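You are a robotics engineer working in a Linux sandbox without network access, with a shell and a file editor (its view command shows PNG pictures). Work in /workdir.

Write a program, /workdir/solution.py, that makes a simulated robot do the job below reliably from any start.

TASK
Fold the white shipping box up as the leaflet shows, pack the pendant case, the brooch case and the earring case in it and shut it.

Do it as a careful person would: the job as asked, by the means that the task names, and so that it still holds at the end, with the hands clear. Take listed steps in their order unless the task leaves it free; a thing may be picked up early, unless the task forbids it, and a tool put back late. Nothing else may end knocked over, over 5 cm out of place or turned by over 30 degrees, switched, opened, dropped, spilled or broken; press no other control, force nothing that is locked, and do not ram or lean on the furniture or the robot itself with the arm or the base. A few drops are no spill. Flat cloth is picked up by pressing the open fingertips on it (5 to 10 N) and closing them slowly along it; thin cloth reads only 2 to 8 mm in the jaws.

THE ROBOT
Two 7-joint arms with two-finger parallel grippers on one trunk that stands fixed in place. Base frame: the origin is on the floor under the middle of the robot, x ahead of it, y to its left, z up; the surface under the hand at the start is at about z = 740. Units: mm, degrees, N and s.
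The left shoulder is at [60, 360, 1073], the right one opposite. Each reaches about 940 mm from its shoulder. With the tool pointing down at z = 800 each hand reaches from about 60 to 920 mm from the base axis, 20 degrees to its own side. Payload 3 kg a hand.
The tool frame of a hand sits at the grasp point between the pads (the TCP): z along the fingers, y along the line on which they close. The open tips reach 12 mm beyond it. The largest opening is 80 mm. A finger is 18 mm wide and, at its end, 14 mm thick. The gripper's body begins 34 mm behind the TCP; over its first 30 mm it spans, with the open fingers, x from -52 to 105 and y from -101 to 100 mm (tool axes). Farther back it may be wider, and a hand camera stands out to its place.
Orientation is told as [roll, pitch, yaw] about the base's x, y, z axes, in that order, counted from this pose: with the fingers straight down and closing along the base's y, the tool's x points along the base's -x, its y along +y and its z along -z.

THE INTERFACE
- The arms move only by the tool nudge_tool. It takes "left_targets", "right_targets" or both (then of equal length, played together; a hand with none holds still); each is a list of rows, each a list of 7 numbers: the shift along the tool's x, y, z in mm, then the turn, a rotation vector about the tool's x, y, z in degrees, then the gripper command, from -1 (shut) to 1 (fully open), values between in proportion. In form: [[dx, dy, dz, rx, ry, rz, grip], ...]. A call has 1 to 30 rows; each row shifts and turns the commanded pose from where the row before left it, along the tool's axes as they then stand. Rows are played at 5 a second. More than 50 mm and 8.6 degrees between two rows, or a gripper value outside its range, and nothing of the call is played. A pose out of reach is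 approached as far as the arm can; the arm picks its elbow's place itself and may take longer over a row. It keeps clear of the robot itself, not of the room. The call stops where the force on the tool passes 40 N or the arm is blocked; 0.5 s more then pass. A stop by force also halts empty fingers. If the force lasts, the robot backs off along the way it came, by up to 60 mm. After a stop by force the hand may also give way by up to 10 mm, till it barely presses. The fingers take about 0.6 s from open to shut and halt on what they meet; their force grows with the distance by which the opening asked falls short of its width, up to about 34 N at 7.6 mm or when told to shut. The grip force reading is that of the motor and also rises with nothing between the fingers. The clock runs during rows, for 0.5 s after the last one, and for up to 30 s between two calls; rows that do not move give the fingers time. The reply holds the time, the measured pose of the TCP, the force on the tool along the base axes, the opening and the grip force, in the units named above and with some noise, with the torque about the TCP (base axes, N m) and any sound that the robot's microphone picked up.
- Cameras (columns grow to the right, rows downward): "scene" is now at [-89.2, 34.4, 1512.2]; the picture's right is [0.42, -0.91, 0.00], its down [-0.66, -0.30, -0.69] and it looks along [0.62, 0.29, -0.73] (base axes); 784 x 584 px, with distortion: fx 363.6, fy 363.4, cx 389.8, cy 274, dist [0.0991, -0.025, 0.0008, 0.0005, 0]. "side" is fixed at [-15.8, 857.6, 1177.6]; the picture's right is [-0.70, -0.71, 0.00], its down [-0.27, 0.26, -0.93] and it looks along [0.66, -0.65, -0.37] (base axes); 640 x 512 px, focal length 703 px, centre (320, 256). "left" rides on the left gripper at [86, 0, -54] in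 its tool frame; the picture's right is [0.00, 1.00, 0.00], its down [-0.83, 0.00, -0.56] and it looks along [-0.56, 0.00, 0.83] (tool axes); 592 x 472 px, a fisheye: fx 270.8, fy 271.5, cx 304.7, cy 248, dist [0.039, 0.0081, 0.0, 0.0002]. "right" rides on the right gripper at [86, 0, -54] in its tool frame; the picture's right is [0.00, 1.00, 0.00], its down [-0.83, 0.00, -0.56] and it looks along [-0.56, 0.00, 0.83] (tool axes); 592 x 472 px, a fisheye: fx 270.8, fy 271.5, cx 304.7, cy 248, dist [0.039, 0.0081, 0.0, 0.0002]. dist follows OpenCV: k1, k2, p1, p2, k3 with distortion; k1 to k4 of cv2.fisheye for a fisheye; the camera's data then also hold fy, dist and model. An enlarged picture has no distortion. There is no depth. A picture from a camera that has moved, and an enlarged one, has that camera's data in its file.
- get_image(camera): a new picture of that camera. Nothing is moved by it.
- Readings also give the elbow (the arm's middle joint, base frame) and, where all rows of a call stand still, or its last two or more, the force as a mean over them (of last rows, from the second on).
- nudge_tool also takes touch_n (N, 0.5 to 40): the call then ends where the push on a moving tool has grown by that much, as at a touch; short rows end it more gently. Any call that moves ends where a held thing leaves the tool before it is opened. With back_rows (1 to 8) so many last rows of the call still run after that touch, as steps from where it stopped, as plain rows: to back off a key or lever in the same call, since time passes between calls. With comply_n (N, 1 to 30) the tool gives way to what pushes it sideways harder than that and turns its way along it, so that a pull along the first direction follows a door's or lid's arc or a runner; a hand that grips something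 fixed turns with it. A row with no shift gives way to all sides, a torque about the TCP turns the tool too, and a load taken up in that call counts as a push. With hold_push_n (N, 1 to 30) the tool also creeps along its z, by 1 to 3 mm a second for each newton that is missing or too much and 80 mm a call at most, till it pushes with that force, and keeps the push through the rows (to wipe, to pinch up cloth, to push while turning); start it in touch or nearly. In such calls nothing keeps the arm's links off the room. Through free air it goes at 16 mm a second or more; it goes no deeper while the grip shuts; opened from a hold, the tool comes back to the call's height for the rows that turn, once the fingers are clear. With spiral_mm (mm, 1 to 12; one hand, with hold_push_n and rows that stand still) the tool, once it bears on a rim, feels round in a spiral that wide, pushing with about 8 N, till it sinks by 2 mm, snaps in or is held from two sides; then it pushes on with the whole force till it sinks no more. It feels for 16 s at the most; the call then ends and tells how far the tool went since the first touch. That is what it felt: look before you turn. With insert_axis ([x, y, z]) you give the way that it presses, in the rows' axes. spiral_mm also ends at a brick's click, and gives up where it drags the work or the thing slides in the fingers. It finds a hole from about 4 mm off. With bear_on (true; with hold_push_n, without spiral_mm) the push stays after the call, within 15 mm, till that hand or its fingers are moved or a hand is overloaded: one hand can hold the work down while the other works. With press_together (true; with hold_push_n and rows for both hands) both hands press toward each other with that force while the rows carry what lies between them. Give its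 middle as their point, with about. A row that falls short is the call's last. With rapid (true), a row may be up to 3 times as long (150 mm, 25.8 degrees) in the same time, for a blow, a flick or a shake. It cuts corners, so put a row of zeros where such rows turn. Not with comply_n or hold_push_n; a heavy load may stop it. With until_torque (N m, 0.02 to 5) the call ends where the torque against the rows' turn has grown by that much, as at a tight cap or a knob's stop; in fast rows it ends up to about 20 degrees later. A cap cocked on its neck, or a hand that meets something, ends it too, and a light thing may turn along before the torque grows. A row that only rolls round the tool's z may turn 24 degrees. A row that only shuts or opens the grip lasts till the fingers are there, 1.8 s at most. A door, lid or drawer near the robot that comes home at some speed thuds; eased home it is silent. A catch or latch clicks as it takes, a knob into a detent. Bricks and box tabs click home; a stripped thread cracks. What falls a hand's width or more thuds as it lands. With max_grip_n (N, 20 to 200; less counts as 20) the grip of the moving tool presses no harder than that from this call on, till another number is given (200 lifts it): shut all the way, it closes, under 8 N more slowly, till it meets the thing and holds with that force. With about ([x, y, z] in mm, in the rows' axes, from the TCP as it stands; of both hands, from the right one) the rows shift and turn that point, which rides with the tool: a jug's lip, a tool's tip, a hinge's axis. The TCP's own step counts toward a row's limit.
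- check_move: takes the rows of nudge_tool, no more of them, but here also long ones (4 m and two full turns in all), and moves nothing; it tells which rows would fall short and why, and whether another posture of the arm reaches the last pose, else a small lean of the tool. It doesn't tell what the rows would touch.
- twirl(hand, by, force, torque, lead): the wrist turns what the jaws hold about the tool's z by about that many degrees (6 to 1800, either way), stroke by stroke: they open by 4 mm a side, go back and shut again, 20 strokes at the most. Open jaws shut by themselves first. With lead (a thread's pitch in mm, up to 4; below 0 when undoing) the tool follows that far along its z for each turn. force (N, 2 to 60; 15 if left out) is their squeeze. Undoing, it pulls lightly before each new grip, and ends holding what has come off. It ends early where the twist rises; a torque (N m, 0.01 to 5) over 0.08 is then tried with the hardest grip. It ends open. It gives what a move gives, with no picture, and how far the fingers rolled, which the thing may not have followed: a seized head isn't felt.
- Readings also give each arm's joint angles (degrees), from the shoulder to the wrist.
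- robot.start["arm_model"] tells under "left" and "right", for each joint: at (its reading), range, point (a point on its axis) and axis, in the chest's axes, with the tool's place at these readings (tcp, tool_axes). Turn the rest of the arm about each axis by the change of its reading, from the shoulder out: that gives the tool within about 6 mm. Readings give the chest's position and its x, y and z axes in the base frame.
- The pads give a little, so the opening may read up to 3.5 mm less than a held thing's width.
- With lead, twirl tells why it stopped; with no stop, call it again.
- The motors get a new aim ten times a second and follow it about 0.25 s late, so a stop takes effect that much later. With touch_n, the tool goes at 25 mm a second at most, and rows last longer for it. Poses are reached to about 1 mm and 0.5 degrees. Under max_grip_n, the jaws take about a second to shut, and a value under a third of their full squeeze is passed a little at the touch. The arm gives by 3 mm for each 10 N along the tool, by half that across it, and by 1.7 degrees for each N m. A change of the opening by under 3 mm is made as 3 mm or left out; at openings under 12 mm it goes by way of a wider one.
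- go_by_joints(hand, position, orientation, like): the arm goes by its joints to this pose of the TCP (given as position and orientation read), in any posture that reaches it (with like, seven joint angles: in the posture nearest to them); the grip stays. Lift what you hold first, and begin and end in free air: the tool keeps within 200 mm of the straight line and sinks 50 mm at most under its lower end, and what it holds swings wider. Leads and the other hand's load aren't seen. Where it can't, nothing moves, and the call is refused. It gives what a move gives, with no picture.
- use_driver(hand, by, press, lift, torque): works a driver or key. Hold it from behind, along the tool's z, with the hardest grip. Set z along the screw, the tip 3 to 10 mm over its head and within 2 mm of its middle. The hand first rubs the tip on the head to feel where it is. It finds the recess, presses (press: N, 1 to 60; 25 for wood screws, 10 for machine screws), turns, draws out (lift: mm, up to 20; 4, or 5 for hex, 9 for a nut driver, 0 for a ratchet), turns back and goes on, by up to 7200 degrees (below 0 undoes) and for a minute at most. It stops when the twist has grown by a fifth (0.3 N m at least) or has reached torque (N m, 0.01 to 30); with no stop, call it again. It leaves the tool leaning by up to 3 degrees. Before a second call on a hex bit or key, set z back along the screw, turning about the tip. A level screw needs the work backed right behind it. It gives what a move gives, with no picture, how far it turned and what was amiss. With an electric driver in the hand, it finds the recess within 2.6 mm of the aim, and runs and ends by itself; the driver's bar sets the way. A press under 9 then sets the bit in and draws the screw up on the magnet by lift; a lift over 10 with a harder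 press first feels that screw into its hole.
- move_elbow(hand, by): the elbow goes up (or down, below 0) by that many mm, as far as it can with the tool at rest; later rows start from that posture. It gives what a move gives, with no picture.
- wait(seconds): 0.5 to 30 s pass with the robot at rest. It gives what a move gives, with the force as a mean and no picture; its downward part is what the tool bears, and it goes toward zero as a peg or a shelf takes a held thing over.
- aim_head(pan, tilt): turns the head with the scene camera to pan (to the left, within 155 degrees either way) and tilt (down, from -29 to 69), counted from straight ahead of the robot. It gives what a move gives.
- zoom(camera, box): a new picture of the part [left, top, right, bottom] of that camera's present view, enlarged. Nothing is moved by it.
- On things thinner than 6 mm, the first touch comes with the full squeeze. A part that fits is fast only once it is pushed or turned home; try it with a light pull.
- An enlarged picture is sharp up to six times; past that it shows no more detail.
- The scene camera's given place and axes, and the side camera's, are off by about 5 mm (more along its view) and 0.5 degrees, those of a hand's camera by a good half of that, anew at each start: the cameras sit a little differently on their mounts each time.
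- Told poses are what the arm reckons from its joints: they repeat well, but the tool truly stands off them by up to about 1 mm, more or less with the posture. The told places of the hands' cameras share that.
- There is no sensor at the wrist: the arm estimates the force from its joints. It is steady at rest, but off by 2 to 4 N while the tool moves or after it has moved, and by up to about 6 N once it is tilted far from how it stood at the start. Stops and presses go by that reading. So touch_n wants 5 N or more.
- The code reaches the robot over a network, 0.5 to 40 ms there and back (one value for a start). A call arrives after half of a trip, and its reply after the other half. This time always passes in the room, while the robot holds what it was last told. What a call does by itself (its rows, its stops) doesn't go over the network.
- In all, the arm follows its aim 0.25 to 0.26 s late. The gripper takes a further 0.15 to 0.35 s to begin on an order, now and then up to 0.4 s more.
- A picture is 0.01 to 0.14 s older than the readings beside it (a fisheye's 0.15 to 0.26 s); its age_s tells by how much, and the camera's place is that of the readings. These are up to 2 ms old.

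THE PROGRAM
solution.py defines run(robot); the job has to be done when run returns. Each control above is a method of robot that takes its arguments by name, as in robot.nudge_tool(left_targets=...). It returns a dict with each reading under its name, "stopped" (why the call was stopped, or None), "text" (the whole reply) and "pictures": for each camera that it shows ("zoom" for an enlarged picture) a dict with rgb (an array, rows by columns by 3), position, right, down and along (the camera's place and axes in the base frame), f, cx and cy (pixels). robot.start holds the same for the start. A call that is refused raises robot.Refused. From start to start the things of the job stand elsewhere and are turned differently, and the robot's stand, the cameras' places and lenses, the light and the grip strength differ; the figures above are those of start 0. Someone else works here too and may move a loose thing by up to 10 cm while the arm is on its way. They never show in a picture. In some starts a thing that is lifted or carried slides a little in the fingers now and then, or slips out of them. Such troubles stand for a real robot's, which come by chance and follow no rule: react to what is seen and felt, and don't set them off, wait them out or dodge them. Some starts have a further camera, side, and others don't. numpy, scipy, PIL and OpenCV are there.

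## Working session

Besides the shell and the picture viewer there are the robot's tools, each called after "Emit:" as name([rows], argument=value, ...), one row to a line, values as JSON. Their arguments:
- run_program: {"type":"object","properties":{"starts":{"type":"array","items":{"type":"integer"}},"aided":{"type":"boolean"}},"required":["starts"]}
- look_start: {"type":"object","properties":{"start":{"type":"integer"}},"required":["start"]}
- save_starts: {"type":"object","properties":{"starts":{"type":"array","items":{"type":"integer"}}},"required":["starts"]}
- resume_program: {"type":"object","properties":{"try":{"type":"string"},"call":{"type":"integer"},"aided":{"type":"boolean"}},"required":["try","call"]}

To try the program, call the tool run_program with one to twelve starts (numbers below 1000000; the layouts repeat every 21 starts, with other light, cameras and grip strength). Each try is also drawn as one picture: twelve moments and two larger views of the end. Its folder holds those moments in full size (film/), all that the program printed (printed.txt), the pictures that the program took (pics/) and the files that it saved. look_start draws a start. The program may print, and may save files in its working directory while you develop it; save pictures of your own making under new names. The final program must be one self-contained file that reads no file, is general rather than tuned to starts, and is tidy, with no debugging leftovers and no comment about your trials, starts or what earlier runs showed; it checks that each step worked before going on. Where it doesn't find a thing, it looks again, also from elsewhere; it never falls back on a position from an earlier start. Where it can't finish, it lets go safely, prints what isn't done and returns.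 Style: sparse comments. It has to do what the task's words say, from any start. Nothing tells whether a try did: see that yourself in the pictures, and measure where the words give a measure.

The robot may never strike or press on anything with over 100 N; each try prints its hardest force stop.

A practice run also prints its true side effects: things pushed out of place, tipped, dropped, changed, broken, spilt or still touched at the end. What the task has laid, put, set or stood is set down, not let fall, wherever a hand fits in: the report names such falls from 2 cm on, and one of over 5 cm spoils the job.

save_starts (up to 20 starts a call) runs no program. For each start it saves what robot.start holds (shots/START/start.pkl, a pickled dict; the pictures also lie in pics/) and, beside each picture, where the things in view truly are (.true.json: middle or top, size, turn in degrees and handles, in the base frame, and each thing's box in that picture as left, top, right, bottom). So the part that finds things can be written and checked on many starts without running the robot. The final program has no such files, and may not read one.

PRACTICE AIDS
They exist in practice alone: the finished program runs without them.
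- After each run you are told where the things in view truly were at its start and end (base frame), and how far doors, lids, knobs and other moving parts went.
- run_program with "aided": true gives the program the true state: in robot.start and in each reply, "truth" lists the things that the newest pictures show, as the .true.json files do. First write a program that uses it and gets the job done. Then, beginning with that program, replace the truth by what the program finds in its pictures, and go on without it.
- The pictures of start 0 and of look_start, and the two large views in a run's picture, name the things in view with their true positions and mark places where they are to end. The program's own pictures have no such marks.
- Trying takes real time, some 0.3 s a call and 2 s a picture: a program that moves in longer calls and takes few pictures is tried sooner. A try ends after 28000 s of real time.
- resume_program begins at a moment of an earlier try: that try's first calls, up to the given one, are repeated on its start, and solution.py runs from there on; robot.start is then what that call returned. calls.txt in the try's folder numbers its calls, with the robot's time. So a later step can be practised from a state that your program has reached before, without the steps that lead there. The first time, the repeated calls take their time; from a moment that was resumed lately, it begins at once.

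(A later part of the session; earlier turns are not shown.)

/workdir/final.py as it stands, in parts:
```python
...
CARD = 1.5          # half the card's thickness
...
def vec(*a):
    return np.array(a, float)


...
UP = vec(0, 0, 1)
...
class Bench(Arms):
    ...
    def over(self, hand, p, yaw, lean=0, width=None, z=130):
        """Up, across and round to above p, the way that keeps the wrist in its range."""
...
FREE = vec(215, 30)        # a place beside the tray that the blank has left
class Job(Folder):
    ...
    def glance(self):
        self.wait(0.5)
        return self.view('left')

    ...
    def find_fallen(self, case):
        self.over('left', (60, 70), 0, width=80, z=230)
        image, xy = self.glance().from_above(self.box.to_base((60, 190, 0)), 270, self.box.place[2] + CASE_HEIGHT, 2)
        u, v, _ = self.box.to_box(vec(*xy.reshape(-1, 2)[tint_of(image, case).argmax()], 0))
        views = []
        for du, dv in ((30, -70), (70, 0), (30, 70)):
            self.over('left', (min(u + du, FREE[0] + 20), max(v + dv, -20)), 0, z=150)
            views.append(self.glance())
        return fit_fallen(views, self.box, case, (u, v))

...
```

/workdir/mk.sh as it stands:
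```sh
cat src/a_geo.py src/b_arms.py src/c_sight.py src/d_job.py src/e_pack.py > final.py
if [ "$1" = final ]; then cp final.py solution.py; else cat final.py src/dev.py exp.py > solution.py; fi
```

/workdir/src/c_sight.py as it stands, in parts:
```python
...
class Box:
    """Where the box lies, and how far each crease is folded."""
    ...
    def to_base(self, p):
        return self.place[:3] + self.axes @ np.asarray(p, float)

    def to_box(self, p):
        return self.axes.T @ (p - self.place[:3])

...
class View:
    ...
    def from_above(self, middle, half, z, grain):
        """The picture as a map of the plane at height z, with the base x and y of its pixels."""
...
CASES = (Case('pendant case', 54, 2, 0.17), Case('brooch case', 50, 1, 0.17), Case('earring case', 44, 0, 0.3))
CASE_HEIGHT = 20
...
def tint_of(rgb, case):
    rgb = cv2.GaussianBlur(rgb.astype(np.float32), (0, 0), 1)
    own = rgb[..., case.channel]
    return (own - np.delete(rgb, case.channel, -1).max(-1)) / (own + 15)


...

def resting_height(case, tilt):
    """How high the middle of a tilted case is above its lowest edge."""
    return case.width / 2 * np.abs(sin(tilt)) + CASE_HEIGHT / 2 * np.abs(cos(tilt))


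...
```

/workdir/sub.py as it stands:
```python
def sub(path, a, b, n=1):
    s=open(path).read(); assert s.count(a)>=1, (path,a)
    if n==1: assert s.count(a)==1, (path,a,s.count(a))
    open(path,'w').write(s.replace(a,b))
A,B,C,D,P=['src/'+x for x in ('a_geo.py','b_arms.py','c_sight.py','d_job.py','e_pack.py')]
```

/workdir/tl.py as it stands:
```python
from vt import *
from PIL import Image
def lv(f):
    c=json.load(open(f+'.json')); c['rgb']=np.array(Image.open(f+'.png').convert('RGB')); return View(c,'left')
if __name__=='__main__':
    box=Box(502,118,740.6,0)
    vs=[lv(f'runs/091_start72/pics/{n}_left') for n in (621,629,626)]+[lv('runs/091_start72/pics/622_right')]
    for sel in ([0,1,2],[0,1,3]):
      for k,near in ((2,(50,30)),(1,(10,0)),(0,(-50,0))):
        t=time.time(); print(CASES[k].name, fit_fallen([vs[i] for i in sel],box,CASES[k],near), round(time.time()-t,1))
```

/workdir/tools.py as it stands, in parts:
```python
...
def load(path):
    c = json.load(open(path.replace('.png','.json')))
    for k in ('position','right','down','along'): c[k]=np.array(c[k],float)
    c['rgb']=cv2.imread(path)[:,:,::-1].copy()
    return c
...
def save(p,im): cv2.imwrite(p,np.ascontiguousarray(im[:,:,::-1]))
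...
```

Emit:
resume_program(try="080_start45", call=454, aided=true)

```text
start 45: the program ran to its end; ended at 917 s after 121 calls; force stops 0; side effects: order pendant was dropped, not set down; pendant case was let fall 5 cm into its place; picture: runs/092_start45/film.png
truly, at the start (base frame, mm): white shipping box middle [670.0, 120.0, 741.0], turned -180.0 degrees; pendant case middle [506.0, 445.0, 756.0], turned -104.0 degrees; white shipping box inside top [670.0, 118.0, 743.0], turned -180.0 degrees; brooch case middle [590.0, 432.0, 756.0], turned -99.0 degrees; earring case middle [672.0, 420.0, 756.0], turned -94.0 degrees; white shipping box right back ear middle [550.0, 24.0, 741.0], turned to 0.0 degrees (shut 90.0, open 0.0); white shipping box right lid wing middle [560.0, -70.0, 741.0], turned to 0.0 degrees (shut 90.0, open 0.0); white shipping box back wall middle [670.0, 24.0, 741.0], turned to -0.0 degrees (shut 90.0, open 0.0); white shipping box lid middle [670.0, -67.0, 741.0], turned to 0.0 degrees (shut 90.0, open 0.0); white shipping box right side middle [549.0, 120.0, 741.0], turned to 0.0 degrees (shut 90.0, open 0.0); white shipping box lid flap middle [670.0, -153.0, 741.0], turned to 0.0 degrees (shut 90.0, open 0.0); white shipping box right front ear middle [549.0, 217.0, 741.0], turned to -0.0 degrees (shut 90.0, open 0.0); white shipping box left lid wing middle [780.0, -70.0, 741.0], turned to 0.0 degrees (shut 90.0, open 0.0); order board middle [590.0, 432.0, 743.0], turned -99.0 degrees; white shipping box left back ear middle [790.0, 24.0, 741.0], turned to 0.0 degrees (shut 90.0, open 0.0); white shipping box front wall middle [670.0, 215.0, 741.0], turned to -0.0 degrees (shut 90.0, open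 0.0)
truly, at the end (base frame, mm): white shipping box middle [500.0, 118.0, 741.0], turned -180.0 degrees; pendant case middle [501.0, 122.0, 753.0], turned 91.0 degrees; white shipping box inside top [500.0, 116.0, 743.0], turned -180.0 degrees; brooch case middle [590.0, 432.0, 756.0], turned -99.0 degrees; earring case middle [672.0, 420.0, 756.0], turned -94.0 degrees; white shipping box lid flap middle [501.0, -78.0, 887.0], turned to 62.7 degrees (shut 90.0, open 0.0); white shipping box lid middle [501.0, -36.0, 822.0], turned to 0.4 degrees (shut 90.0, open 0.0); white shipping box right lid wing middle [410.0, -26.0, 836.0], turned to 93.1 degrees (shut 90.0, open 0.0); white shipping box left lid wing middle [592.0, -25.0, 836.0], turned to 93.5 degrees (shut 90.0, open 0.0); white shipping box wall top middle [500.0, 186.0, 790.0], turned to 79.9 degrees (shut 90.0, open 0.0); white shipping box front wall middle [500.0, 190.0, 766.0], turned to 89.5 degrees (shut 90.0, open 0.0); white shipping box inner wall middle [500.0, 183.0, 767.0], turned to 99.1 degrees (shut 90.0, open 0.0); white shipping box right front ear middle [432.0, 186.0, 766.0], turned to 89.6 degrees (shut 90.0, open 0.0); white shipping box back wall middle [501.0, 29.0, 758.0], turned to 44.0 degrees (shut 90.0, open 0.0); white shipping box right back ear middle [431.0, 50.0, 766.0], turned to 91.3 degrees (shut 90.0, open 0.0); white shipping box left back ear middle [571.0, 50.0, 766.0], turned to 90.6 degrees (shut 90.0, open 0.0)
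truly, parts that move: white shipping box right back ear turns from 90 (shut) to 0 (open) degrees: 0 at the start, 0 to 91.3 on the way, 91.3 at the end; white shipping box right lid wing turns from 90 (shut) to 0 (open) degrees: 0 at the start, 0 to 156.6 on the way, 93.1 at the end; white shipping box back wall turns from 90 (shut) to 0 (open) degrees: -0 at the start, -0.1 to 90.5 on the way, 44 at the end; white shipping box lid turns from 90 (shut) to 0 (open) degrees: 0 at the start, -2.5 to 11.6 on the way, 0.4 at the end; white shipping box right side turns from 90 (shut) to 0 (open) degrees: 0 at the start, 0 to 88.8 on the way, 88.8 at the end; white shipping box lid flap turns from 90 (shut) to 0 (open) degrees: 0 at the start, 0 to 107.7 on the way, 62.7 at the end; white shipping box right front ear turns from 90 (shut) to 0 (open) degrees: -0 at the start, -0 to 89.6 on the way, 89.6 at the end; white shipping box left lid wing turns from 90 (shut) to 0 (open) degrees: 0 at the start, 0 to 157.4 on the way, 93.5 at the end
packing the pendant case: injected
  truly [ 0.3  5.3 12.3] 91.0 180
packing the pendant case: the pendant case is not in sight
  truly [ 0.   5.3 12.3] 91.0 180
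packing the pendant case: the pendant case is not in sight
  truly [-0.   5.3 12.3] 91.0 180
packing the pendant case: the pendant case is not in sight
  truly [-0.2  5.4 12.3] 91.0 180
packing the pendant case: the pendant case is not in sight
  truly [-0.1  5.3 12.3] 91.0 180
packing the pendant case: the pendant case is not in sight
TROUBLE 909.1 gave up
```

```bash
cd /workdir; ls runs/092_start45/pics/*_left.png | sed 's/.*pics.//' | tr '\n' ' ' | tail -c 330; cat > tl2.py <<'E'
from tl import *
import sys
def show(run,ns,k):
    W=Image.new('RGB',(400*len(ns),640))
    for i,n in enumerate(ns):
        v=lv(f'runs/{run}/pics/{n}_left'); t=tint_of(v.rgb,CASES[k])
        W.paste(Image.fromarray(v.rgb[30:350,100:500]),(400*i,0)); W.paste(Image.fromarray(np.uint8(np.clip((t+.1)*400,0,255))[30:350,100:500]),(400*i,320)); print(n,t.max().round(2),v.origin)
    W.save('v/a.png')
if __name__=='__main__':
    fs=sorted(glob.glob(f'runs/{sys.argv[1]}/pics/*_left.png')); i=int(sys.argv[3])
    show(sys.argv[1],[f[-12:-9] for f in fs[i:][:4]],int(sys.argv[2]))
E
python3 tl2.py 092_start45 0 -4
```

```text
.png 535_left.png 540_left.png 543_left.png 546_left.png 549_left.png 554_left.png 559_left.png 562_left.png 565_left.png 568_left.png 573_left.png 579_left.png 582_left.png 585_left.png 588_left.png 593_left.png 598_left.png 601_left.png 604_left.png 607_left.png 612_left.png 617_left.png 621_left.png 624_left.png 627_left.png 617 0.1 [ 475.1  186.2 1025.6]
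621 0.21 [451.4  97.  945. ]
624 0.07 [490.9 151.3 945.3]
627 0.23 [451.6 220.1 944. ]
```

View /workdir/v/a.png

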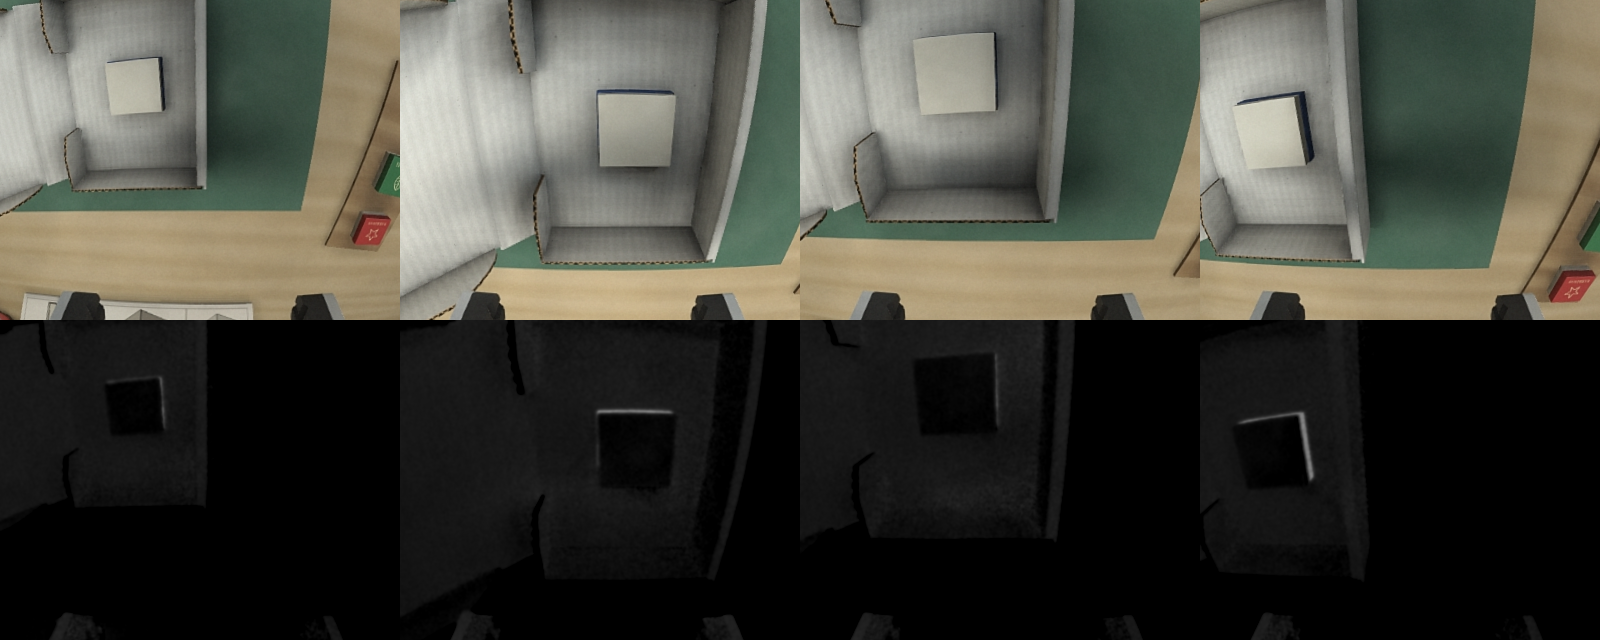

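```bash
cd /workdir; python3 - <<'E'
from sub import *
sub(C, """def resting_height(case, tilt):
""", '''def find_underside(view, case, near, half):
    """The middle and yaw of the pale square that a case shows when it lies face down, on the level of near; or None."""
    image, xy = view.from_above(near, half, near[2], 1)
    red, green, blue = np.moveaxis(cv2.GaussianBlur(image.astype(np.float32), (0, 0), 0.8), -1, 0)
    squares = []
    for shade, level in product((blue, red + green - blue), range(60, 300, 3)):
        for contour in cv2.findContours(np.uint8(shade > level), cv2.RETR_LIST, cv2.CHAIN_APPROX_SIMPLE)[0]:
            (column, row), sides, yaw = cv2.minAreaRect(contour)
            at = int(row), int(column)
            if np.abs(np.divide(sides, case.width - 2) - 1).max() < 0.14 and shade[at] > level and np.ptp(image[at]) < 0.35 * green[at]:
                squares.append((cv2.contourArea(contour) / np.prod(sides), *(xy[0, 0] + (column, row)), near[2], yaw))
    return vec(*max(squares)[1:]) if squares and max(squares)[0] > 0.9 else None


def resting_height(case, tilt):
''')
sub(P, """        self.over('left', (60, 70), 0, width=80, z=230)
        image, xy = self.glance().from_above(self.box.to_base((60, 190, 0)), 270, self.box.place[2] + CASE_HEIGHT, 2)
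        u, v, _""", """        \"\"\"The middle, yaw and tilt of a case in the box's frame.\"\"\"
        self.over('left', (100, 70), 0, width=80, z=230)
        view, middle = self.glance(), self.box.to_base((60, 190, CASE_HEIGHT + CARD))
        place = find_underside(view, case, middle, 270)
        if place is not None:
            u, v, _ = self.box.to_box(place[:3])
            self.over('left', (min(u + 60, FREE[0] + 20), v), 0, z=150)
            place = find_underside(self.glance(), case, place[:3], 60)
        if place is not None:
            return self.box.to_box(place[:3]) - CASE_HEIGHT / 2 * UP, place[3] - self.box.place[3], 180
        image, xy = view.from_above(middle, 270, middle[2], 2)
        u, v, _""")
E
sh mk.sh; cat > tl3.py <<'E'
from tl import *
box=Box(500,118,740.6,0)
for f in sorted(glob.glob('runs/092_start45/pics/*_left.png'))[-6:]:
    v=lv(f[:-4]); t=time.time(); print(f[-12:-9], [find_underside(v,c,box.to_base((60,190,21.5)),270) for c in CASES], round(time.time()-t,1))
# false finds in ordinary surveys
n=0
for f in sorted(glob.glob('runs/089*/pics/*_left.json')+glob.glob('runs/091*/pics/*_left.json')):
    c=json.load(open(f))
    if int(f[-13:-10])<480 or c['position'][2]<1000 or c['position'][1]>300: continue
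    v=lv(f[:-5]); r=[find_underside(v,k,box.to_base((60,190,21.5)),270) for k in CASES]; n+=1
    if any(x is not None for x in r): print(f,r)
print(n)
E
python3 tl3.py
```

```text
607 [None, None, None] 0.4
612 [array([503. , 117.5, 762.1,  90. ]), array([503. , 117.5, 762.1,  90. ]), None] 0.4
617 [array([503.5, 118. , 762.1,  90. ]), array([503.5, 118. , 762.1,  90. ]), None] 0.4
621 [array([502.99, 118.88, 762.1 ,   1.22]), array([502.99, 118.88, 762.1 ,   1.22]), None] 0.3
624 [None, None, None] 0.3
627 [None, None, None] 0.4
runs/089_start58/pics/607_left.json [array([504. , 117.5, 762.1,   0. ]), None, None]
runs/089_start60/pics/512_left.json [array([631.87, 399.77, 762.1 ,  13.13]), array([631.87, 399.77, 762.1 ,  13.13]), None]
runs/091_start68/pics/634_left.json [array([503.5, 116.5, 762.1,   0. ]), None, None]
runs/091_start73/pics/654_left.json [array([450.57, 118.34, 762.1 ,  86.99]), None, None]
runs/091_start73/pics/692_left.json [array([454.22, 119.12, 762.1 ,  86.99]), None, None]
runs/091_start74/pics/520_left.json [array([617.75, 385.25, 762.1 ,  45.  ]), array([617.75, 385.25, 762.1 ,  45.  ]), None]
40
```

```bash
cd /workdir; ls; wc -l src/*.py; cat src/c_sight.py
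```

```text
__pycache__
brk.txt
drop.txt
drop2.txt
ed.py
exp.py
final.py
mk.sh
old
pics
rs.py
runs
shots
solution.py
src
start0
sub.py
t1.py
t10.py
t11.py
t2.py
t3.py
t4.py
t5.py
t6.py
t7.py
t8.py
t9.py
tc.py
tc2.py
tc3.py
tc4.py
tc5.py
te.py
tf.py
tf2.py
tj.py
tj2.py
tk.py
tl.py
tl2.py
tl3.py
tools.py
ts.py
v
vt.py
zs.sh
   64 src/a_geo.py
  114 src/b_arms.py
  462 src/c_sight.py
  581 src/d_job.py
  102 src/dev.py
  348 src/e_pack.py
 1671 total

Panel = namedtuple('Panel', 'parent hinge out outline')


def both_ways(half):
    return half + [(-u, v) for u, v in reversed(half)]


def make_panels():
    """The die cut: each panel's parent, a point of its crease, the way it runs from there, and its outline."""
    panels = {
        'base': Panel(None, None, None, both_ways([(96.5, -71.5), (96.5, 71.5)])),
        'front': Panel('base', (0, 72), (0, 1), both_ways([(97.4, 72), (97.4, 120)])),
        'rim': Panel('front', (0, 120), (0, 1), both_ways([(94, 120), (94, 126)])),
        'inner': Panel('rim', (0, 126), (0, 1), both_ways([(94, 126), (91, 172.7)])),
        'back': Panel('base', (0, -72), (0, -1), both_ways([(96.5, -72), (96.5, -120)])),
        'lid': Panel('back', (0, -120), (0, -1), both_ways([(92, -120), (92, -253)])),
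        'flap': Panel('lid', (0, -253), (0, -1), both_ways([(87.3, -253), (75.3, -292.2)])),
    }
    wing = [(0, 6), (7, 7), (15, 12), (23, 20), (31, 33), (39.9, 49), (39.9, 110.7), (0, 126)]
    for k, side in ((-1, 'near'), (1, 'far')):
        panels[side + ' side'] = Panel('base', (k * 97, 0), (k, 0),
                                       [(k * 97, -70), (k * 144.5, -70), (k * 144.5, 70), (k * 97, 70)])
        panels[side + ' wing'] = Panel('lid', (k * 92, -120), (k, 0), [(k * (92 + d), -120 - s) for d, s in wing])
        for m, end, length in ((1, 'front', 60.5), (-1, 'back', 55.7)):
            ear = [(3, 0), (3, length), (35, length), (45.7, length - 21), (45.7, 0)]
            panels[f'{side} {end} ear'] = Panel(side + ' side', (k * 97, m * 68), (0, m),
                                                [(k * (97 + a), m * (68 + r)) for a, r in ear])
    return panels


PANELS = make_panels()
NAMES = list(PANELS)


def family(name):
    """A panel with all that hangs on it."""
    return [name] + [n for child, p in PANELS.items() if p.parent == name for n in family(child)]


def make_marks(spacing=5.0):
    """Points on cut edges, creases and slots: panel, panel across the crease or -1, place, outward direction."""
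    def off_segment(p, a, b):
        return np.linalg.norm(p - a - np.clip((p - a) @ (b - a) / ((b - a) @ (b - a)), 0, 1) * (b - a))

    marks = []
    for name, panel in PANELS.items():
        corners = np.array(panel.outline, float)
        creases = [np.array(p.outline, float)[[0, -1]] for p in PANELS.values() if p.parent == name]
        for a, b in zip(corners, np.roll(corners, -1, 0)):
            out = unit(vec(b[1] - a[1], a[0] - b[0]))
            out *= np.sign(out @ (a - corners.mean(0)))
            crease = panel.parent and max(abs((c - panel.hinge) @ panel.out) for c in (a, b)) < 0.1
            n = int(np.linalg.norm(b - a) / spacing)
            for part in (np.arange(n) + 0.5) / max(n, 1):
                p = a + (b - a) * part
                if all(off_segment(p, *c) > 2.6 for c in creases):
                    marks.append((NAMES.index(name), NAMES.index(panel.parent) if crease else -1, *p, CARD, *out, 0))
    for u in (*np.arange(-69, -38, spacing), *np.arange(39, 70, spacing)):
        marks += [(0, -1, u, 63, CARD, 0, 1, 0), (0, -1, u, 67, CARD, 0, -1, 0)]
    marks = np.array(marks)
    return marks[:, 0].astype(int), marks[:, 1].astype(int), marks[:, 2:5], marks[:, 5:]


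MARK_PANEL, MARK_ACROSS, MARK_PLACE, MARK_OUT = make_marks()


class Box:
    """Where the box lies, and how far each crease is folded."""

    def __init__(self, x, y, z, yaw, angles=None):
        self.place = vec(x, y, z, yaw)
        self.angles = dict(angles or dict.fromkeys(NAMES[1:], 0.0))

    def but(self, angles=(), shift=0):
        return Box(*(self.place + shift), {**self.angles, **dict(angles)})

    @property
    def axes(self):
        return turn([0, 0, self.place[3]])

    def to_base(self, p):
        return self.place[:3] + self.axes @ np.asarray(p, float)

    def to_box(self, p):
        return self.axes.T @ (p - self.place[:3])

    def frames(self):
        """Rotations and shifts that take each panel from the flat blank to the base frame."""
        axes = np.array([(p.out[1], -p.out[0], 0) for p in list(PANELS.values())[1:]], float)
        folds = turn(axes * np.array([self.angles[n] for n in NAMES[1:]])[:, None])
        R, t = [self.axes], [self.place[:3]]
        for name, fold in zip(NAMES[1:], folds):
            k, hinge = NAMES.index(PANELS[name].parent), vec(*PANELS[name].hinge, CARD)
            R.append(R[k] @ fold)
            t.append(t[k] + R[k] @ (hinge - fold @ hinge))
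        return np.array(R), np.array(t)


def hand_blocks(width, own):
    """Boxes round a hand's parts, in its tool frame."""
    y = width / 2
    blocks = [((-12, s * y - 2 - 16 * (s < 0), -8), (12, s * y + 2 + 16 * (s > 0), 14)) for s in (-1, 1)]
    blocks += [((-14, s * y - 2 - 28 * (s < 0), -36), (14, s * y + 2 + 28 * (s > 0), -4)) for s in (-1, 1)]
    blocks += [((-24, -104, -108), (24, 104, -32))]
    if not own:
        blocks += [((-56, -35, -110), (0, 35, -43)), ((0, -24, -110), (113, 24, -47)), ((-60, -60, -330), (60, 60, -105))]
    return np.array(blocks, float)


class View:
    """A picture with its camera, and the hands that hide parts of it."""

    def __init__(self, picture, camera='scene', hands=None, mount=np.zeros(6)):
        self.picture, self.camera, self.hands = picture, camera, hands or {}
        self.rgb = np.ascontiguousarray(picture['rgb'])
        self.blue = cv2.GaussianBlur(self.rgb[..., 2].astype(np.float32), (0, 0), 0.7)
        self.set_mount(mount)

    def set_mount(self, mount):
        """Corrects the told pose by a shift and a turn in the camera's own axes."""
        axes = np.array([self.picture[k] for k in ('right', 'down', 'along')], float)
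        self.origin = self.picture['position'] + mount[:3] @ axes
        self.axes = turn(mount[3:]) @ axes

    def project(self, points):
        c = self.picture
        x, y, z = np.moveaxis((points - self.origin) @ self.axes.T, -1, 0)
        k = c.get('dist')
        if c.get('model') == 'fisheye':
            r = np.hypot(x, y) + 1e-9
            t = np.arctan2(r, z)
            scale = t * np.polyval([*k[::-1], 1], t * t) / r
            a, b = x * scale, y * scale
        else:
            a, b = x / np.maximum(z, 1), y / np.maximum(z, 1)
            if k is not None:
                r2 = np.minimum(a * a + b * b, 3)
                scale = np.polyval([k[4], k[1], k[0], 1], r2)
                a, b = (a * scale + 2 * k[2] * a * b + k[3] * (r2 + 2 * a * a),
                        b * scale + 2 * k[3] * a * b + k[2] * (r2 + 2 * b * b))
        return np.stack([a * c['f'] + c['cx'], b * c.get('fy', c['f']) + c['cy']], -1)

    def shows(self, points):
        """Which points are in the picture and not behind a hand."""
        pixels = self.project(points)
        size = self.blue.shape[::-1]
        seen = np.all((pixels > 6) & (pixels < np.subtract(size, 7)), -1)
        seen &= unit(points - self.origin) @ self.axes[2] > cos(61)
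        for hand, (p, R, width) in self.hands.items():
            start, rays = (self.origin - p) @ R, (points - self.origin) @ R
            ends = (hand_blocks(width, hand == self.camera)[:, :, None] - start) / (rays + 1e-9)
            enter, leave = ends.min(1).max(-1), ends.max(1).min(-1)
            seen &= ~np.any((enter < leave) & (enter < 1) & (leave > 0), 0)
        return seen

    def sample(self, image, pixels):
        pixels = pixels.astype(np.float32)
        return cv2.remap(image, pixels[..., 0], pixels[..., 1], cv2.INTER_LINEAR, borderMode=cv2.BORDER_REPLICATE)

    def from_above(self, middle, half, z, grain):
        """The picture as a map of the plane at height z, with the base x and y of its pixels."""
        ticks = np.arange(-half, half, grain)
        xy = np.stack(np.meshgrid(middle[0] + ticks, middle[1] + ticks), -1)
        points = np.dstack([xy, np.full(xy.shape[:2], z)])
        seen = self.shows(points.reshape(-1, 3)).reshape(xy.shape[:2])
        return self.sample(self.rgb, self.project(points)) * seen[..., None].astype(np.uint8), xy


def mark_points(frames, origin, marks):
    """Where marks lie on the outline seen from origin, their way out of it, and which of them make an edge."""
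    R, t = frames
    own, across = MARK_PANEL[marks], MARK_ACROSS[marks]
    middle = np.einsum('nij,nj->ni', R[own], MARK_PLACE[marks]) + t[own]
    out, normal = np.einsum('nij,nj->ni', R[own], MARK_OUT[marks]), R[own][:, :, 2]
    ray = unit(origin - middle)
    facing = np.sum(normal * ray, 1, keepdims=True)
    aside = unit(np.cross(np.cross(out, normal), ray))
    aside *= np.sign(np.sum(aside * out, 1, keepdims=True))
    crease = across >= 0
    beyond = np.sum(np.einsum('nij,nj->ni', R[across], MARK_OUT[marks]) * aside, 1)
    edge = np.where(crease, beyond < -0.05, np.abs(facing[:, 0]) > 0.1)
    return middle + CARD * np.where(crease[:, None], aside, normal * np.sign(facing)), aside, edge


def behind_card(frames, origin, points):
    hidden = np.zeros(len(points), bool)
    for R, t, panel in zip(*frames, PANELS.values()):
        start, rays = (origin - t) @ R, (points - origin) @ R
        part = (CARD - start[2]) / (rays[:, 2] + 1e-9)
        hit = start[:2] + part[:, None] * rays[:, :2]
        corners = np.array(panel.outline, float)
        sides, to_hit = np.roll(corners, -1, 0) - corners, hit[:, None] - corners
        left = sides[:, 0] * to_hit[..., 1] - sides[:, 1] * to_hit[..., 0] > 0
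        hidden |= (left.all(1) | ~left.any(1)) & (part > 0) & (part < 0.995)
    return hidden


def visible_marks(view, frames, parts, stark=False):
    """The marks of these panels that the view shows, their pixels and their outward directions in the picture.

    Stark marks are those that stand out against the table.
    """
    marks = np.flatnonzero(np.isin(MARK_PANEL, [NAMES.index(n) for n in parts]))
    points, aside, edge = mark_points(frames, view.origin, marks)
    seen = edge & view.shows(points) & ~behind_card(frames, view.origin, points)
    if stark:
        z = frames[1][0][2] - 1
        ground = np.c_[cast(points + 3 * aside, view.origin, z), np.full(len(points), z)]
        seen &= (points[:, 2] < view.origin[2] - 10) & view.shows(ground) & ~behind_card(frames, view.origin, ground)
    marks, points, aside = marks[seen], points[seen], aside[seen]
    pixels = view.project(points)
    R = frames[0][MARK_PANEL[marks]]
    along = unit(view.project(points + np.cross(np.einsum('nij,nj->ni', R, MARK_OUT[marks]), R[:, :, 2])) - pixels)
    normals = along[:, ::-1] * [1, -1]
    return marks, pixels, normals * np.sign(np.sum(normals * (view.project(points + aside) - pixels), 1, keepdims=True))


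def find_edges(view, pixels, normals, reach):
    """The offset and strength of the nearest clear step from bright to dark along each normal."""
    if not len(pixels):
        return np.zeros(0), np.zeros(0)
    offsets = np.arange(-reach - 1, reach + 1.1, 0.5)
    line = view.sample(view.blue, pixels[:, None] + offsets[:, None] * normals[:, None])
    step = (line[:, :-4] - line[:, 4:]) / (line.max(1, keepdims=True) + 20)
    offsets = offsets[2:-2]
    peak = (step[:, 1:-1] >= step[:, :-2]) & (step[:, 1:-1] > step[:, 2:])
    merit = peak * np.clip(step[:, 1:-1], 0, 0.3) * (1 - 0.5 * (offsets[1:-1] / reach) ** 2)
    k, rows = merit.argmax(1) + 1, np.arange(len(pixels))
    before, top, after = step[rows, k - 1], step[rows, k], step[rows, k + 1]
    fine = np.clip((after - before) / (2 * np.maximum(2 * top - before - after, 1e-6)), -0.5, 0.5)
    return offsets[k] + fine / 2, np.where(merit.max(1) > 0, np.clip((top - 0.03) / 0.12, 0, 1), 0)


def support(views, box, parts=NAMES, reach=2.0, stark=False):
    """How many of these panels' marks lie on an edge in the views, and how many are in view."""
    frames, found, shown = box.frames(), 0, 0
    for view in views:
        marks, pixels, normals = visible_marks(view, frames, parts, stark)
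        offset, strength = find_edges(view, pixels, normals, reach)
        found += np.sum(strength * (1 - 0.5 * (offset / reach) ** 2))
        shown += len(marks)
    return found, shown


def merit(views, box, parts=NAMES, reach=2.5):
    found, shown = support(views, box, parts, reach)
    return found - 0.3 * shown


def search_creases(views, box, creases):
    """Tries all angles of each crease in turn, on the panels that no later one moves."""
    for k, name in enumerate(creases):
        parts = [n for n in family(name) if not any(n in family(later) for later in creases[k + 1:])]
        guess = box.angles[name]
        angle = max(np.arange(-45 if 'ear' in name else -6, 125, 2.5),
                    key=lambda a: merit(views, box.but({name: a}), parts) - abs(a - guess) / 15)
        box = box.but({name: angle})
    return box


def refine(views, box, creases=(), parts=NAMES, reaches=(8, 5, 3, 2.5), mounts=None, move=True):
    """Fits the box's place, these creases and, if given, the cameras' mounts to the edges in the views."""
    creases, cameras = list(creases), list(mounts or ())
    spread = np.r_[np.multiply((20, 20, 0.01, 5), 1 if move else 1e-3), [4] * len(creases), [4, 4, 4, 0.6, 0.6, 0.6] * len(cameras)]

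    def model(x):
        for view in views:
            if view.camera in cameras:
                view.set_mount(x[4 + len(creases):].reshape(-1, 6)[cameras.index(view.camera)])
        return box.but({n: box.angles[n] + a for n, a in zip(creases, x[4:])}, x[:4])

    x = np.zeros(len(spread))
    for reach in reaches:
        frames, matches = model(x).frames(), []
        for view in views:
            marks, pixels, normals = visible_marks(view, frames, parts)
            offset, strength = find_edges(view, pixels, normals, reach)
            matches.append((marks, normals, np.sum(pixels * normals, 1) + offset, strength))

        def misses(x):
            frames = model(x).frames()
            return np.concatenate([np.sum(view.project(mark_points(frames, view.origin, marks)[0]) * normals, 1) - goal
                                   for view, (marks, normals, goal, _) in zip(views, matches)])

        miss = misses(x)
        slopes = np.stack([(misses(x + d) - miss) / 0.01 for d in 0.01 * np.eye(len(x))], 1)
        strength, change = np.concatenate([m[3] for m in matches]), np.zeros(len(x))
        for _ in range(10):
            weight = strength / (1 + ((miss + slopes @ change) / (reach / 3.5)) ** 2)
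            weighted = slopes.T * weight
            change = -np.linalg.solve(weighted @ slopes + np.diag(spread ** -2.0), weighted @ miss + x / spread ** 2)
        x = x + change
    for k, camera in enumerate(cameras):
        mounts[camera] = x[4 + len(creases):].reshape(-1, 6)[k]
    return model(x)


def search_near(views, box, unknown=(), parts=NAMES):
    """The best place within a few centimetres, judged by the panels that these creases don't move."""
    steady = [n for n in parts if not any(n in family(crease) for crease in unknown)]
    fits = [refine(views, box.but(shift=vec(x, y, 0, 0)), parts=steady, reaches=(12, 8, 5))
            for x, y in product(range(-32, 33, 16), repeat=2)]
    return max(fits, key=lambda fit: merit(views, fit, steady, 4))


def fit_box(views, box, unknown, parts):
    """The fitted box, how many of its stark marks lie on an edge, and their share."""
    box = search_creases(views, box, unknown)
    loose = [n for n in parts if n in unknown or abs(box.angles.get(n, 0)) > 3]
    box = refine(views, box, loose, parts, (6, 4, 3, 2.5))
    found, shown = support(views, box, parts, 3, stark=True)
    return box, found, found / max(shown, 70)


def search_box(view, box, middle, half=420, grain=4):
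    """Matches the box's silhouette with the bright parts of the picture round middle; the edges pick the best match."""
    image, xy = view.from_above(middle, half, box.place[2], grain)
    blue = image[..., 2].astype(np.float32)
    blue[blue == 0] = np.median(blue)
    size, trials = 2 * 330 // grain, []
    for yaw in range(-60, 61, 4):
        trial = Box(*box.place[:3], yaw, box.angles)
        shape = np.zeros((size, size), np.uint8)
        for R, t, panel in zip(*trial.frames(), PANELS.values()):
            corners = np.c_[panel.outline, np.full(len(panel.outline), CARD)] @ R.T + t
            cv2.fillPoly(shape, [np.int32((cast(corners, view.origin, box.place[2]) - box.place[:2]) / grain + size / 2)], 1)
        border = cv2.dilate(shape, np.ones((11, 11), np.uint8)) - shape
        padded = cv2.copyMakeBorder(blue, *[size // 2] * 4, cv2.BORDER_CONSTANT, value=float(np.median(blue)))
        score = cv2.matchTemplate(padded, np.float32(shape / shape.sum() - border / border.sum()), cv2.TM_CCORR)
        _, best, _, (column, row) = cv2.minMaxLoc(score)
        trials.append((best, *(xy[0, 0] + grain * vec(column, row)), box.place[2], yaw))
    fits = [refine([view], Box(*trial[1:], box.angles)) for trial in sorted(trials)[-14:]]
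    return max(fits, key=lambda fit: merit([view], fit))


def cast(points, origin, z):
    """Where the rays from origin through the points meet the plane at height z."""
    rays = points - origin
    return origin[:2] + rays[..., :2] * (z - origin[2]) / rays[..., 2:]


Case = namedtuple('Case', 'name width channel tint')
CASES = (Case('pendant case', 54, 2, 0.17), Case('brooch case', 50, 1, 0.17), Case('earring case', 44, 0, 0.3))
CASE_HEIGHT = 20
CASE_LID = 10


def square(x, y, z, yaw, width):
    return vec(x, y, z) + width / 2 * vec((1, 1, 0), (-1, 1, 0), (-1, -1, 0), (1, -1, 0)) @ turn([0, 0, yaw]).T


def outside(points, corners):
    """How far points lie outside the convex hull of corners."""
    hull = corners[cv2.convexHull(np.float32(corners - corners.mean(0)), returnPoints=False)[:, 0]]
    sides, to_point = unit(np.roll(hull, -1, 0) - hull), points[:, None] - hull
    return np.max(to_point[..., 0] * sides[:, 1] - to_point[..., 1] * sides[:, 0], 1)


def tint_of(rgb, case):
    rgb = cv2.GaussianBlur(rgb.astype(np.float32), (0, 0), 1)
    own = rgb[..., case.channel]
    return (own - np.delete(rgb, case.channel, -1).max(-1)) / (own + 15)


def case_outline(view, case, near, half, strict=0.4):
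    """The border of the patch of a case's colour and size that lies nearest to a point, on its level; or None.

    The patch needs the share strict of the case's full tint. Of all thresholds of the tint, the one is taken
    that moves the border least.
    """
    grain = max(0.5, half / 250)
    ticks = np.arange(-half, half, grain)
    points = np.stack(np.meshgrid(near[0] + ticks, near[1] + ticks, near[2]), -1)[:, :, 0]
    tint = tint_of(view.sample(view.rgb, view.project(points)), case)
    patches = []
    for level in np.arange(-0.15, 0.5, 0.025):
        for contour in cv2.findContours(np.uint8(tint > level), cv2.RETR_LIST, cv2.CHAIN_APPROX_NONE)[0]:
            if len(contour) * grain < 2 * case.width:
                continue
            sides = np.multiply(cv2.minAreaRect(contour)[1], grain / case.width)
            area = cv2.contourArea(contour) * (grain / case.width) ** 2
            if 0.75 < min(sides) and max(sides) < 1.6 and area > 0.7 * np.prod(sides):
                inner = cv2.fillPoly(np.zeros(tint.shape, np.uint8), [contour], 1) > 0
                if np.percentile(tint[inner], 80) > max(strict * case.tint, level) + 0.04:
                    patches.append((area, points[contour[:, 0, 1], contour[:, 0, 0]]))
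    if not patches:
        return None
    nearest = min((border.mean(0) for _, border in patches), key=lambda p: np.linalg.norm(p - near))
    areas, borders = zip(*[(a, b) for a, b in patches if np.linalg.norm(b.mean(0) - nearest) < case.width / 2])
    border = borders[np.argmin(-np.gradient(areas))] if len(areas) > 1 else borders[0]
    return border[outside(border[:, :2], border[:, :2]) > -1.5]


def fit_case(sightings, case, z):
    """The middle of a case's top and its yaw, from pairs of a camera's place and the border seen from there."""
    def misses(x):
        top, rows = square(*x[:4], case.width), [vec((x[2] - z) / 12, x[4] / 2)]
        for origin, border in sightings:
            pixel = np.linalg.norm(origin - border[0]) / 270
            corners = cast(np.r_[top, top - CASE_LID * UP], origin, border[0, 2])
            rows.append(np.tanh(outside(border[:, :2], corners) / pixel / 2 - x[4] / 2) * 8 / len(border) ** 0.5)
        return np.concatenate(rows)

    middle, _, yaw = cv2.minAreaRect(np.float32(sightings[-1][1][:, :2]))
    # glare may eat one side of the patch, so its middle is only a rough start
    fits = [least_squares(misses, vec(*(middle + vec(*shift)), z, yaw, 0)) for shift in ((0, 0), (12, 0), (-12, 0), (0, 12), (0, -12))]
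    return min(fits, key=lambda fit: fit.cost).x[:4]


def find_underside(view, case, near, half):
    """The middle and yaw of the pale square that a case shows when it lies face down, on the level of near; or None."""
    image, xy = view.from_above(near, half, near[2], 1)
    red, green, blue = np.moveaxis(cv2.GaussianBlur(image.astype(np.float32), (0, 0), 0.8), -1, 0)
    squares = []
    for shade, level in product((blue, red + green - blue), range(60, 300, 3)):
        for contour in cv2.findContours(np.uint8(shade > level), cv2.RETR_LIST, cv2.CHAIN_APPROX_SIMPLE)[0]:
            (column, row), sides, yaw = cv2.minAreaRect(contour)
            at = int(row), int(column)
            if np.abs(np.divide(sides, case.width - 2) - 1).max() < 0.14 and shade[at] > level and np.ptp(image[at]) < 0.35 * green[at]:
                squares.append((cv2.contourArea(contour) / np.prod(sides), *(xy[0, 0] + (column, row)), near[2], yaw))
    return vec(*max(squares)[1:]) if squares and max(squares)[0] > 0.9 else None


def resting_height(case, tilt):
    """How high the middle of a tilted case is above its lowest edge."""
    return case.width / 2 * np.abs(sin(tilt)) + CASE_HEIGHT / 2 * np.abs(cos(tilt))


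def fit_fallen(views, box, case, near):
    """The middle (in the box's frame), yaw and tilt that lay a case's coloured lid on the most of its tint.

    The lid's top faces away from the camera of a hand with that yaw.
    """
    ticks, cell = np.arange(-4, 5) / 9 * case.width, case.width / 9
    lid = [((a, b, CASE_HEIGHT / 2), cell * cell * UP) for a, b in product(ticks, ticks)]
    for way, a, depth in product(range(0, 360, 90), ticks, (0.25, 0.75)):
        R = turn([0, 0, way])
        lid.append((R @ (case.width / 2, a, CASE_HEIGHT / 2 - depth * CASE_LID), R[:, 0] * cell * CASE_LID / 2))
    places, faces = np.moveaxis(np.array(lid), 1, 0)
    maps = [cv2.GaussianBlur(np.clip((tint_of(view.rgb, case) - case.tint) / 0.06, -1, 1), (0, 0), 1.5) for view in views]

    def loss(x):
        u, v, lift, yaw, tilt = x
        R = Rotation.from_euler('yz', np.c_[tilt, yaw], degrees=True).as_matrix().transpose(0, 2, 1)
        points, total = np.c_[u, v, lift + resting_height(case, tilt)][:, None] + places @ R, 0
        for view, tint in zip(views, maps):
            rays = box.to_box(view.origin) - points
            part = (68.5 - points[..., 1]) / rays[..., 1]
            behind_wall = (part > 0) & (part < 1) & (points[..., 2] + part * rays[..., 2] < 53)
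            size = np.maximum(np.sum(faces @ R * unit(rays), -1), 0) / np.sum(rays * rays, -1)
            total -= np.sum(size * ~behind_wall * view.sample(tint, view.project(points @ box.axes.T + box.place[:3])), 1)
        return total

    fits = [differential_evolution(loss, [(near[0] - 50, near[0] + 50), (near[1] - 50, near[1] + 50), (0, 54), (yaw - 70, yaw + 70), tilts],
                                   popsize=14, maxiter=90, seed=0, polish=False, vectorized=True, updating='deferred')
            for yaw, tilts in product(range(0, 360, 90), ((0, 70), (50, 130), (110, 180)))]
    best = min(fits, key=lambda fit: fit.fun)
    u, v, lift, yaw, tilt = best.x
    if best.fun > -0.004:
        raise Trouble(f'the {case.name} is not in sight')
    return vec(u, v, lift + resting_height(case, tilt)), yaw, tilt
```

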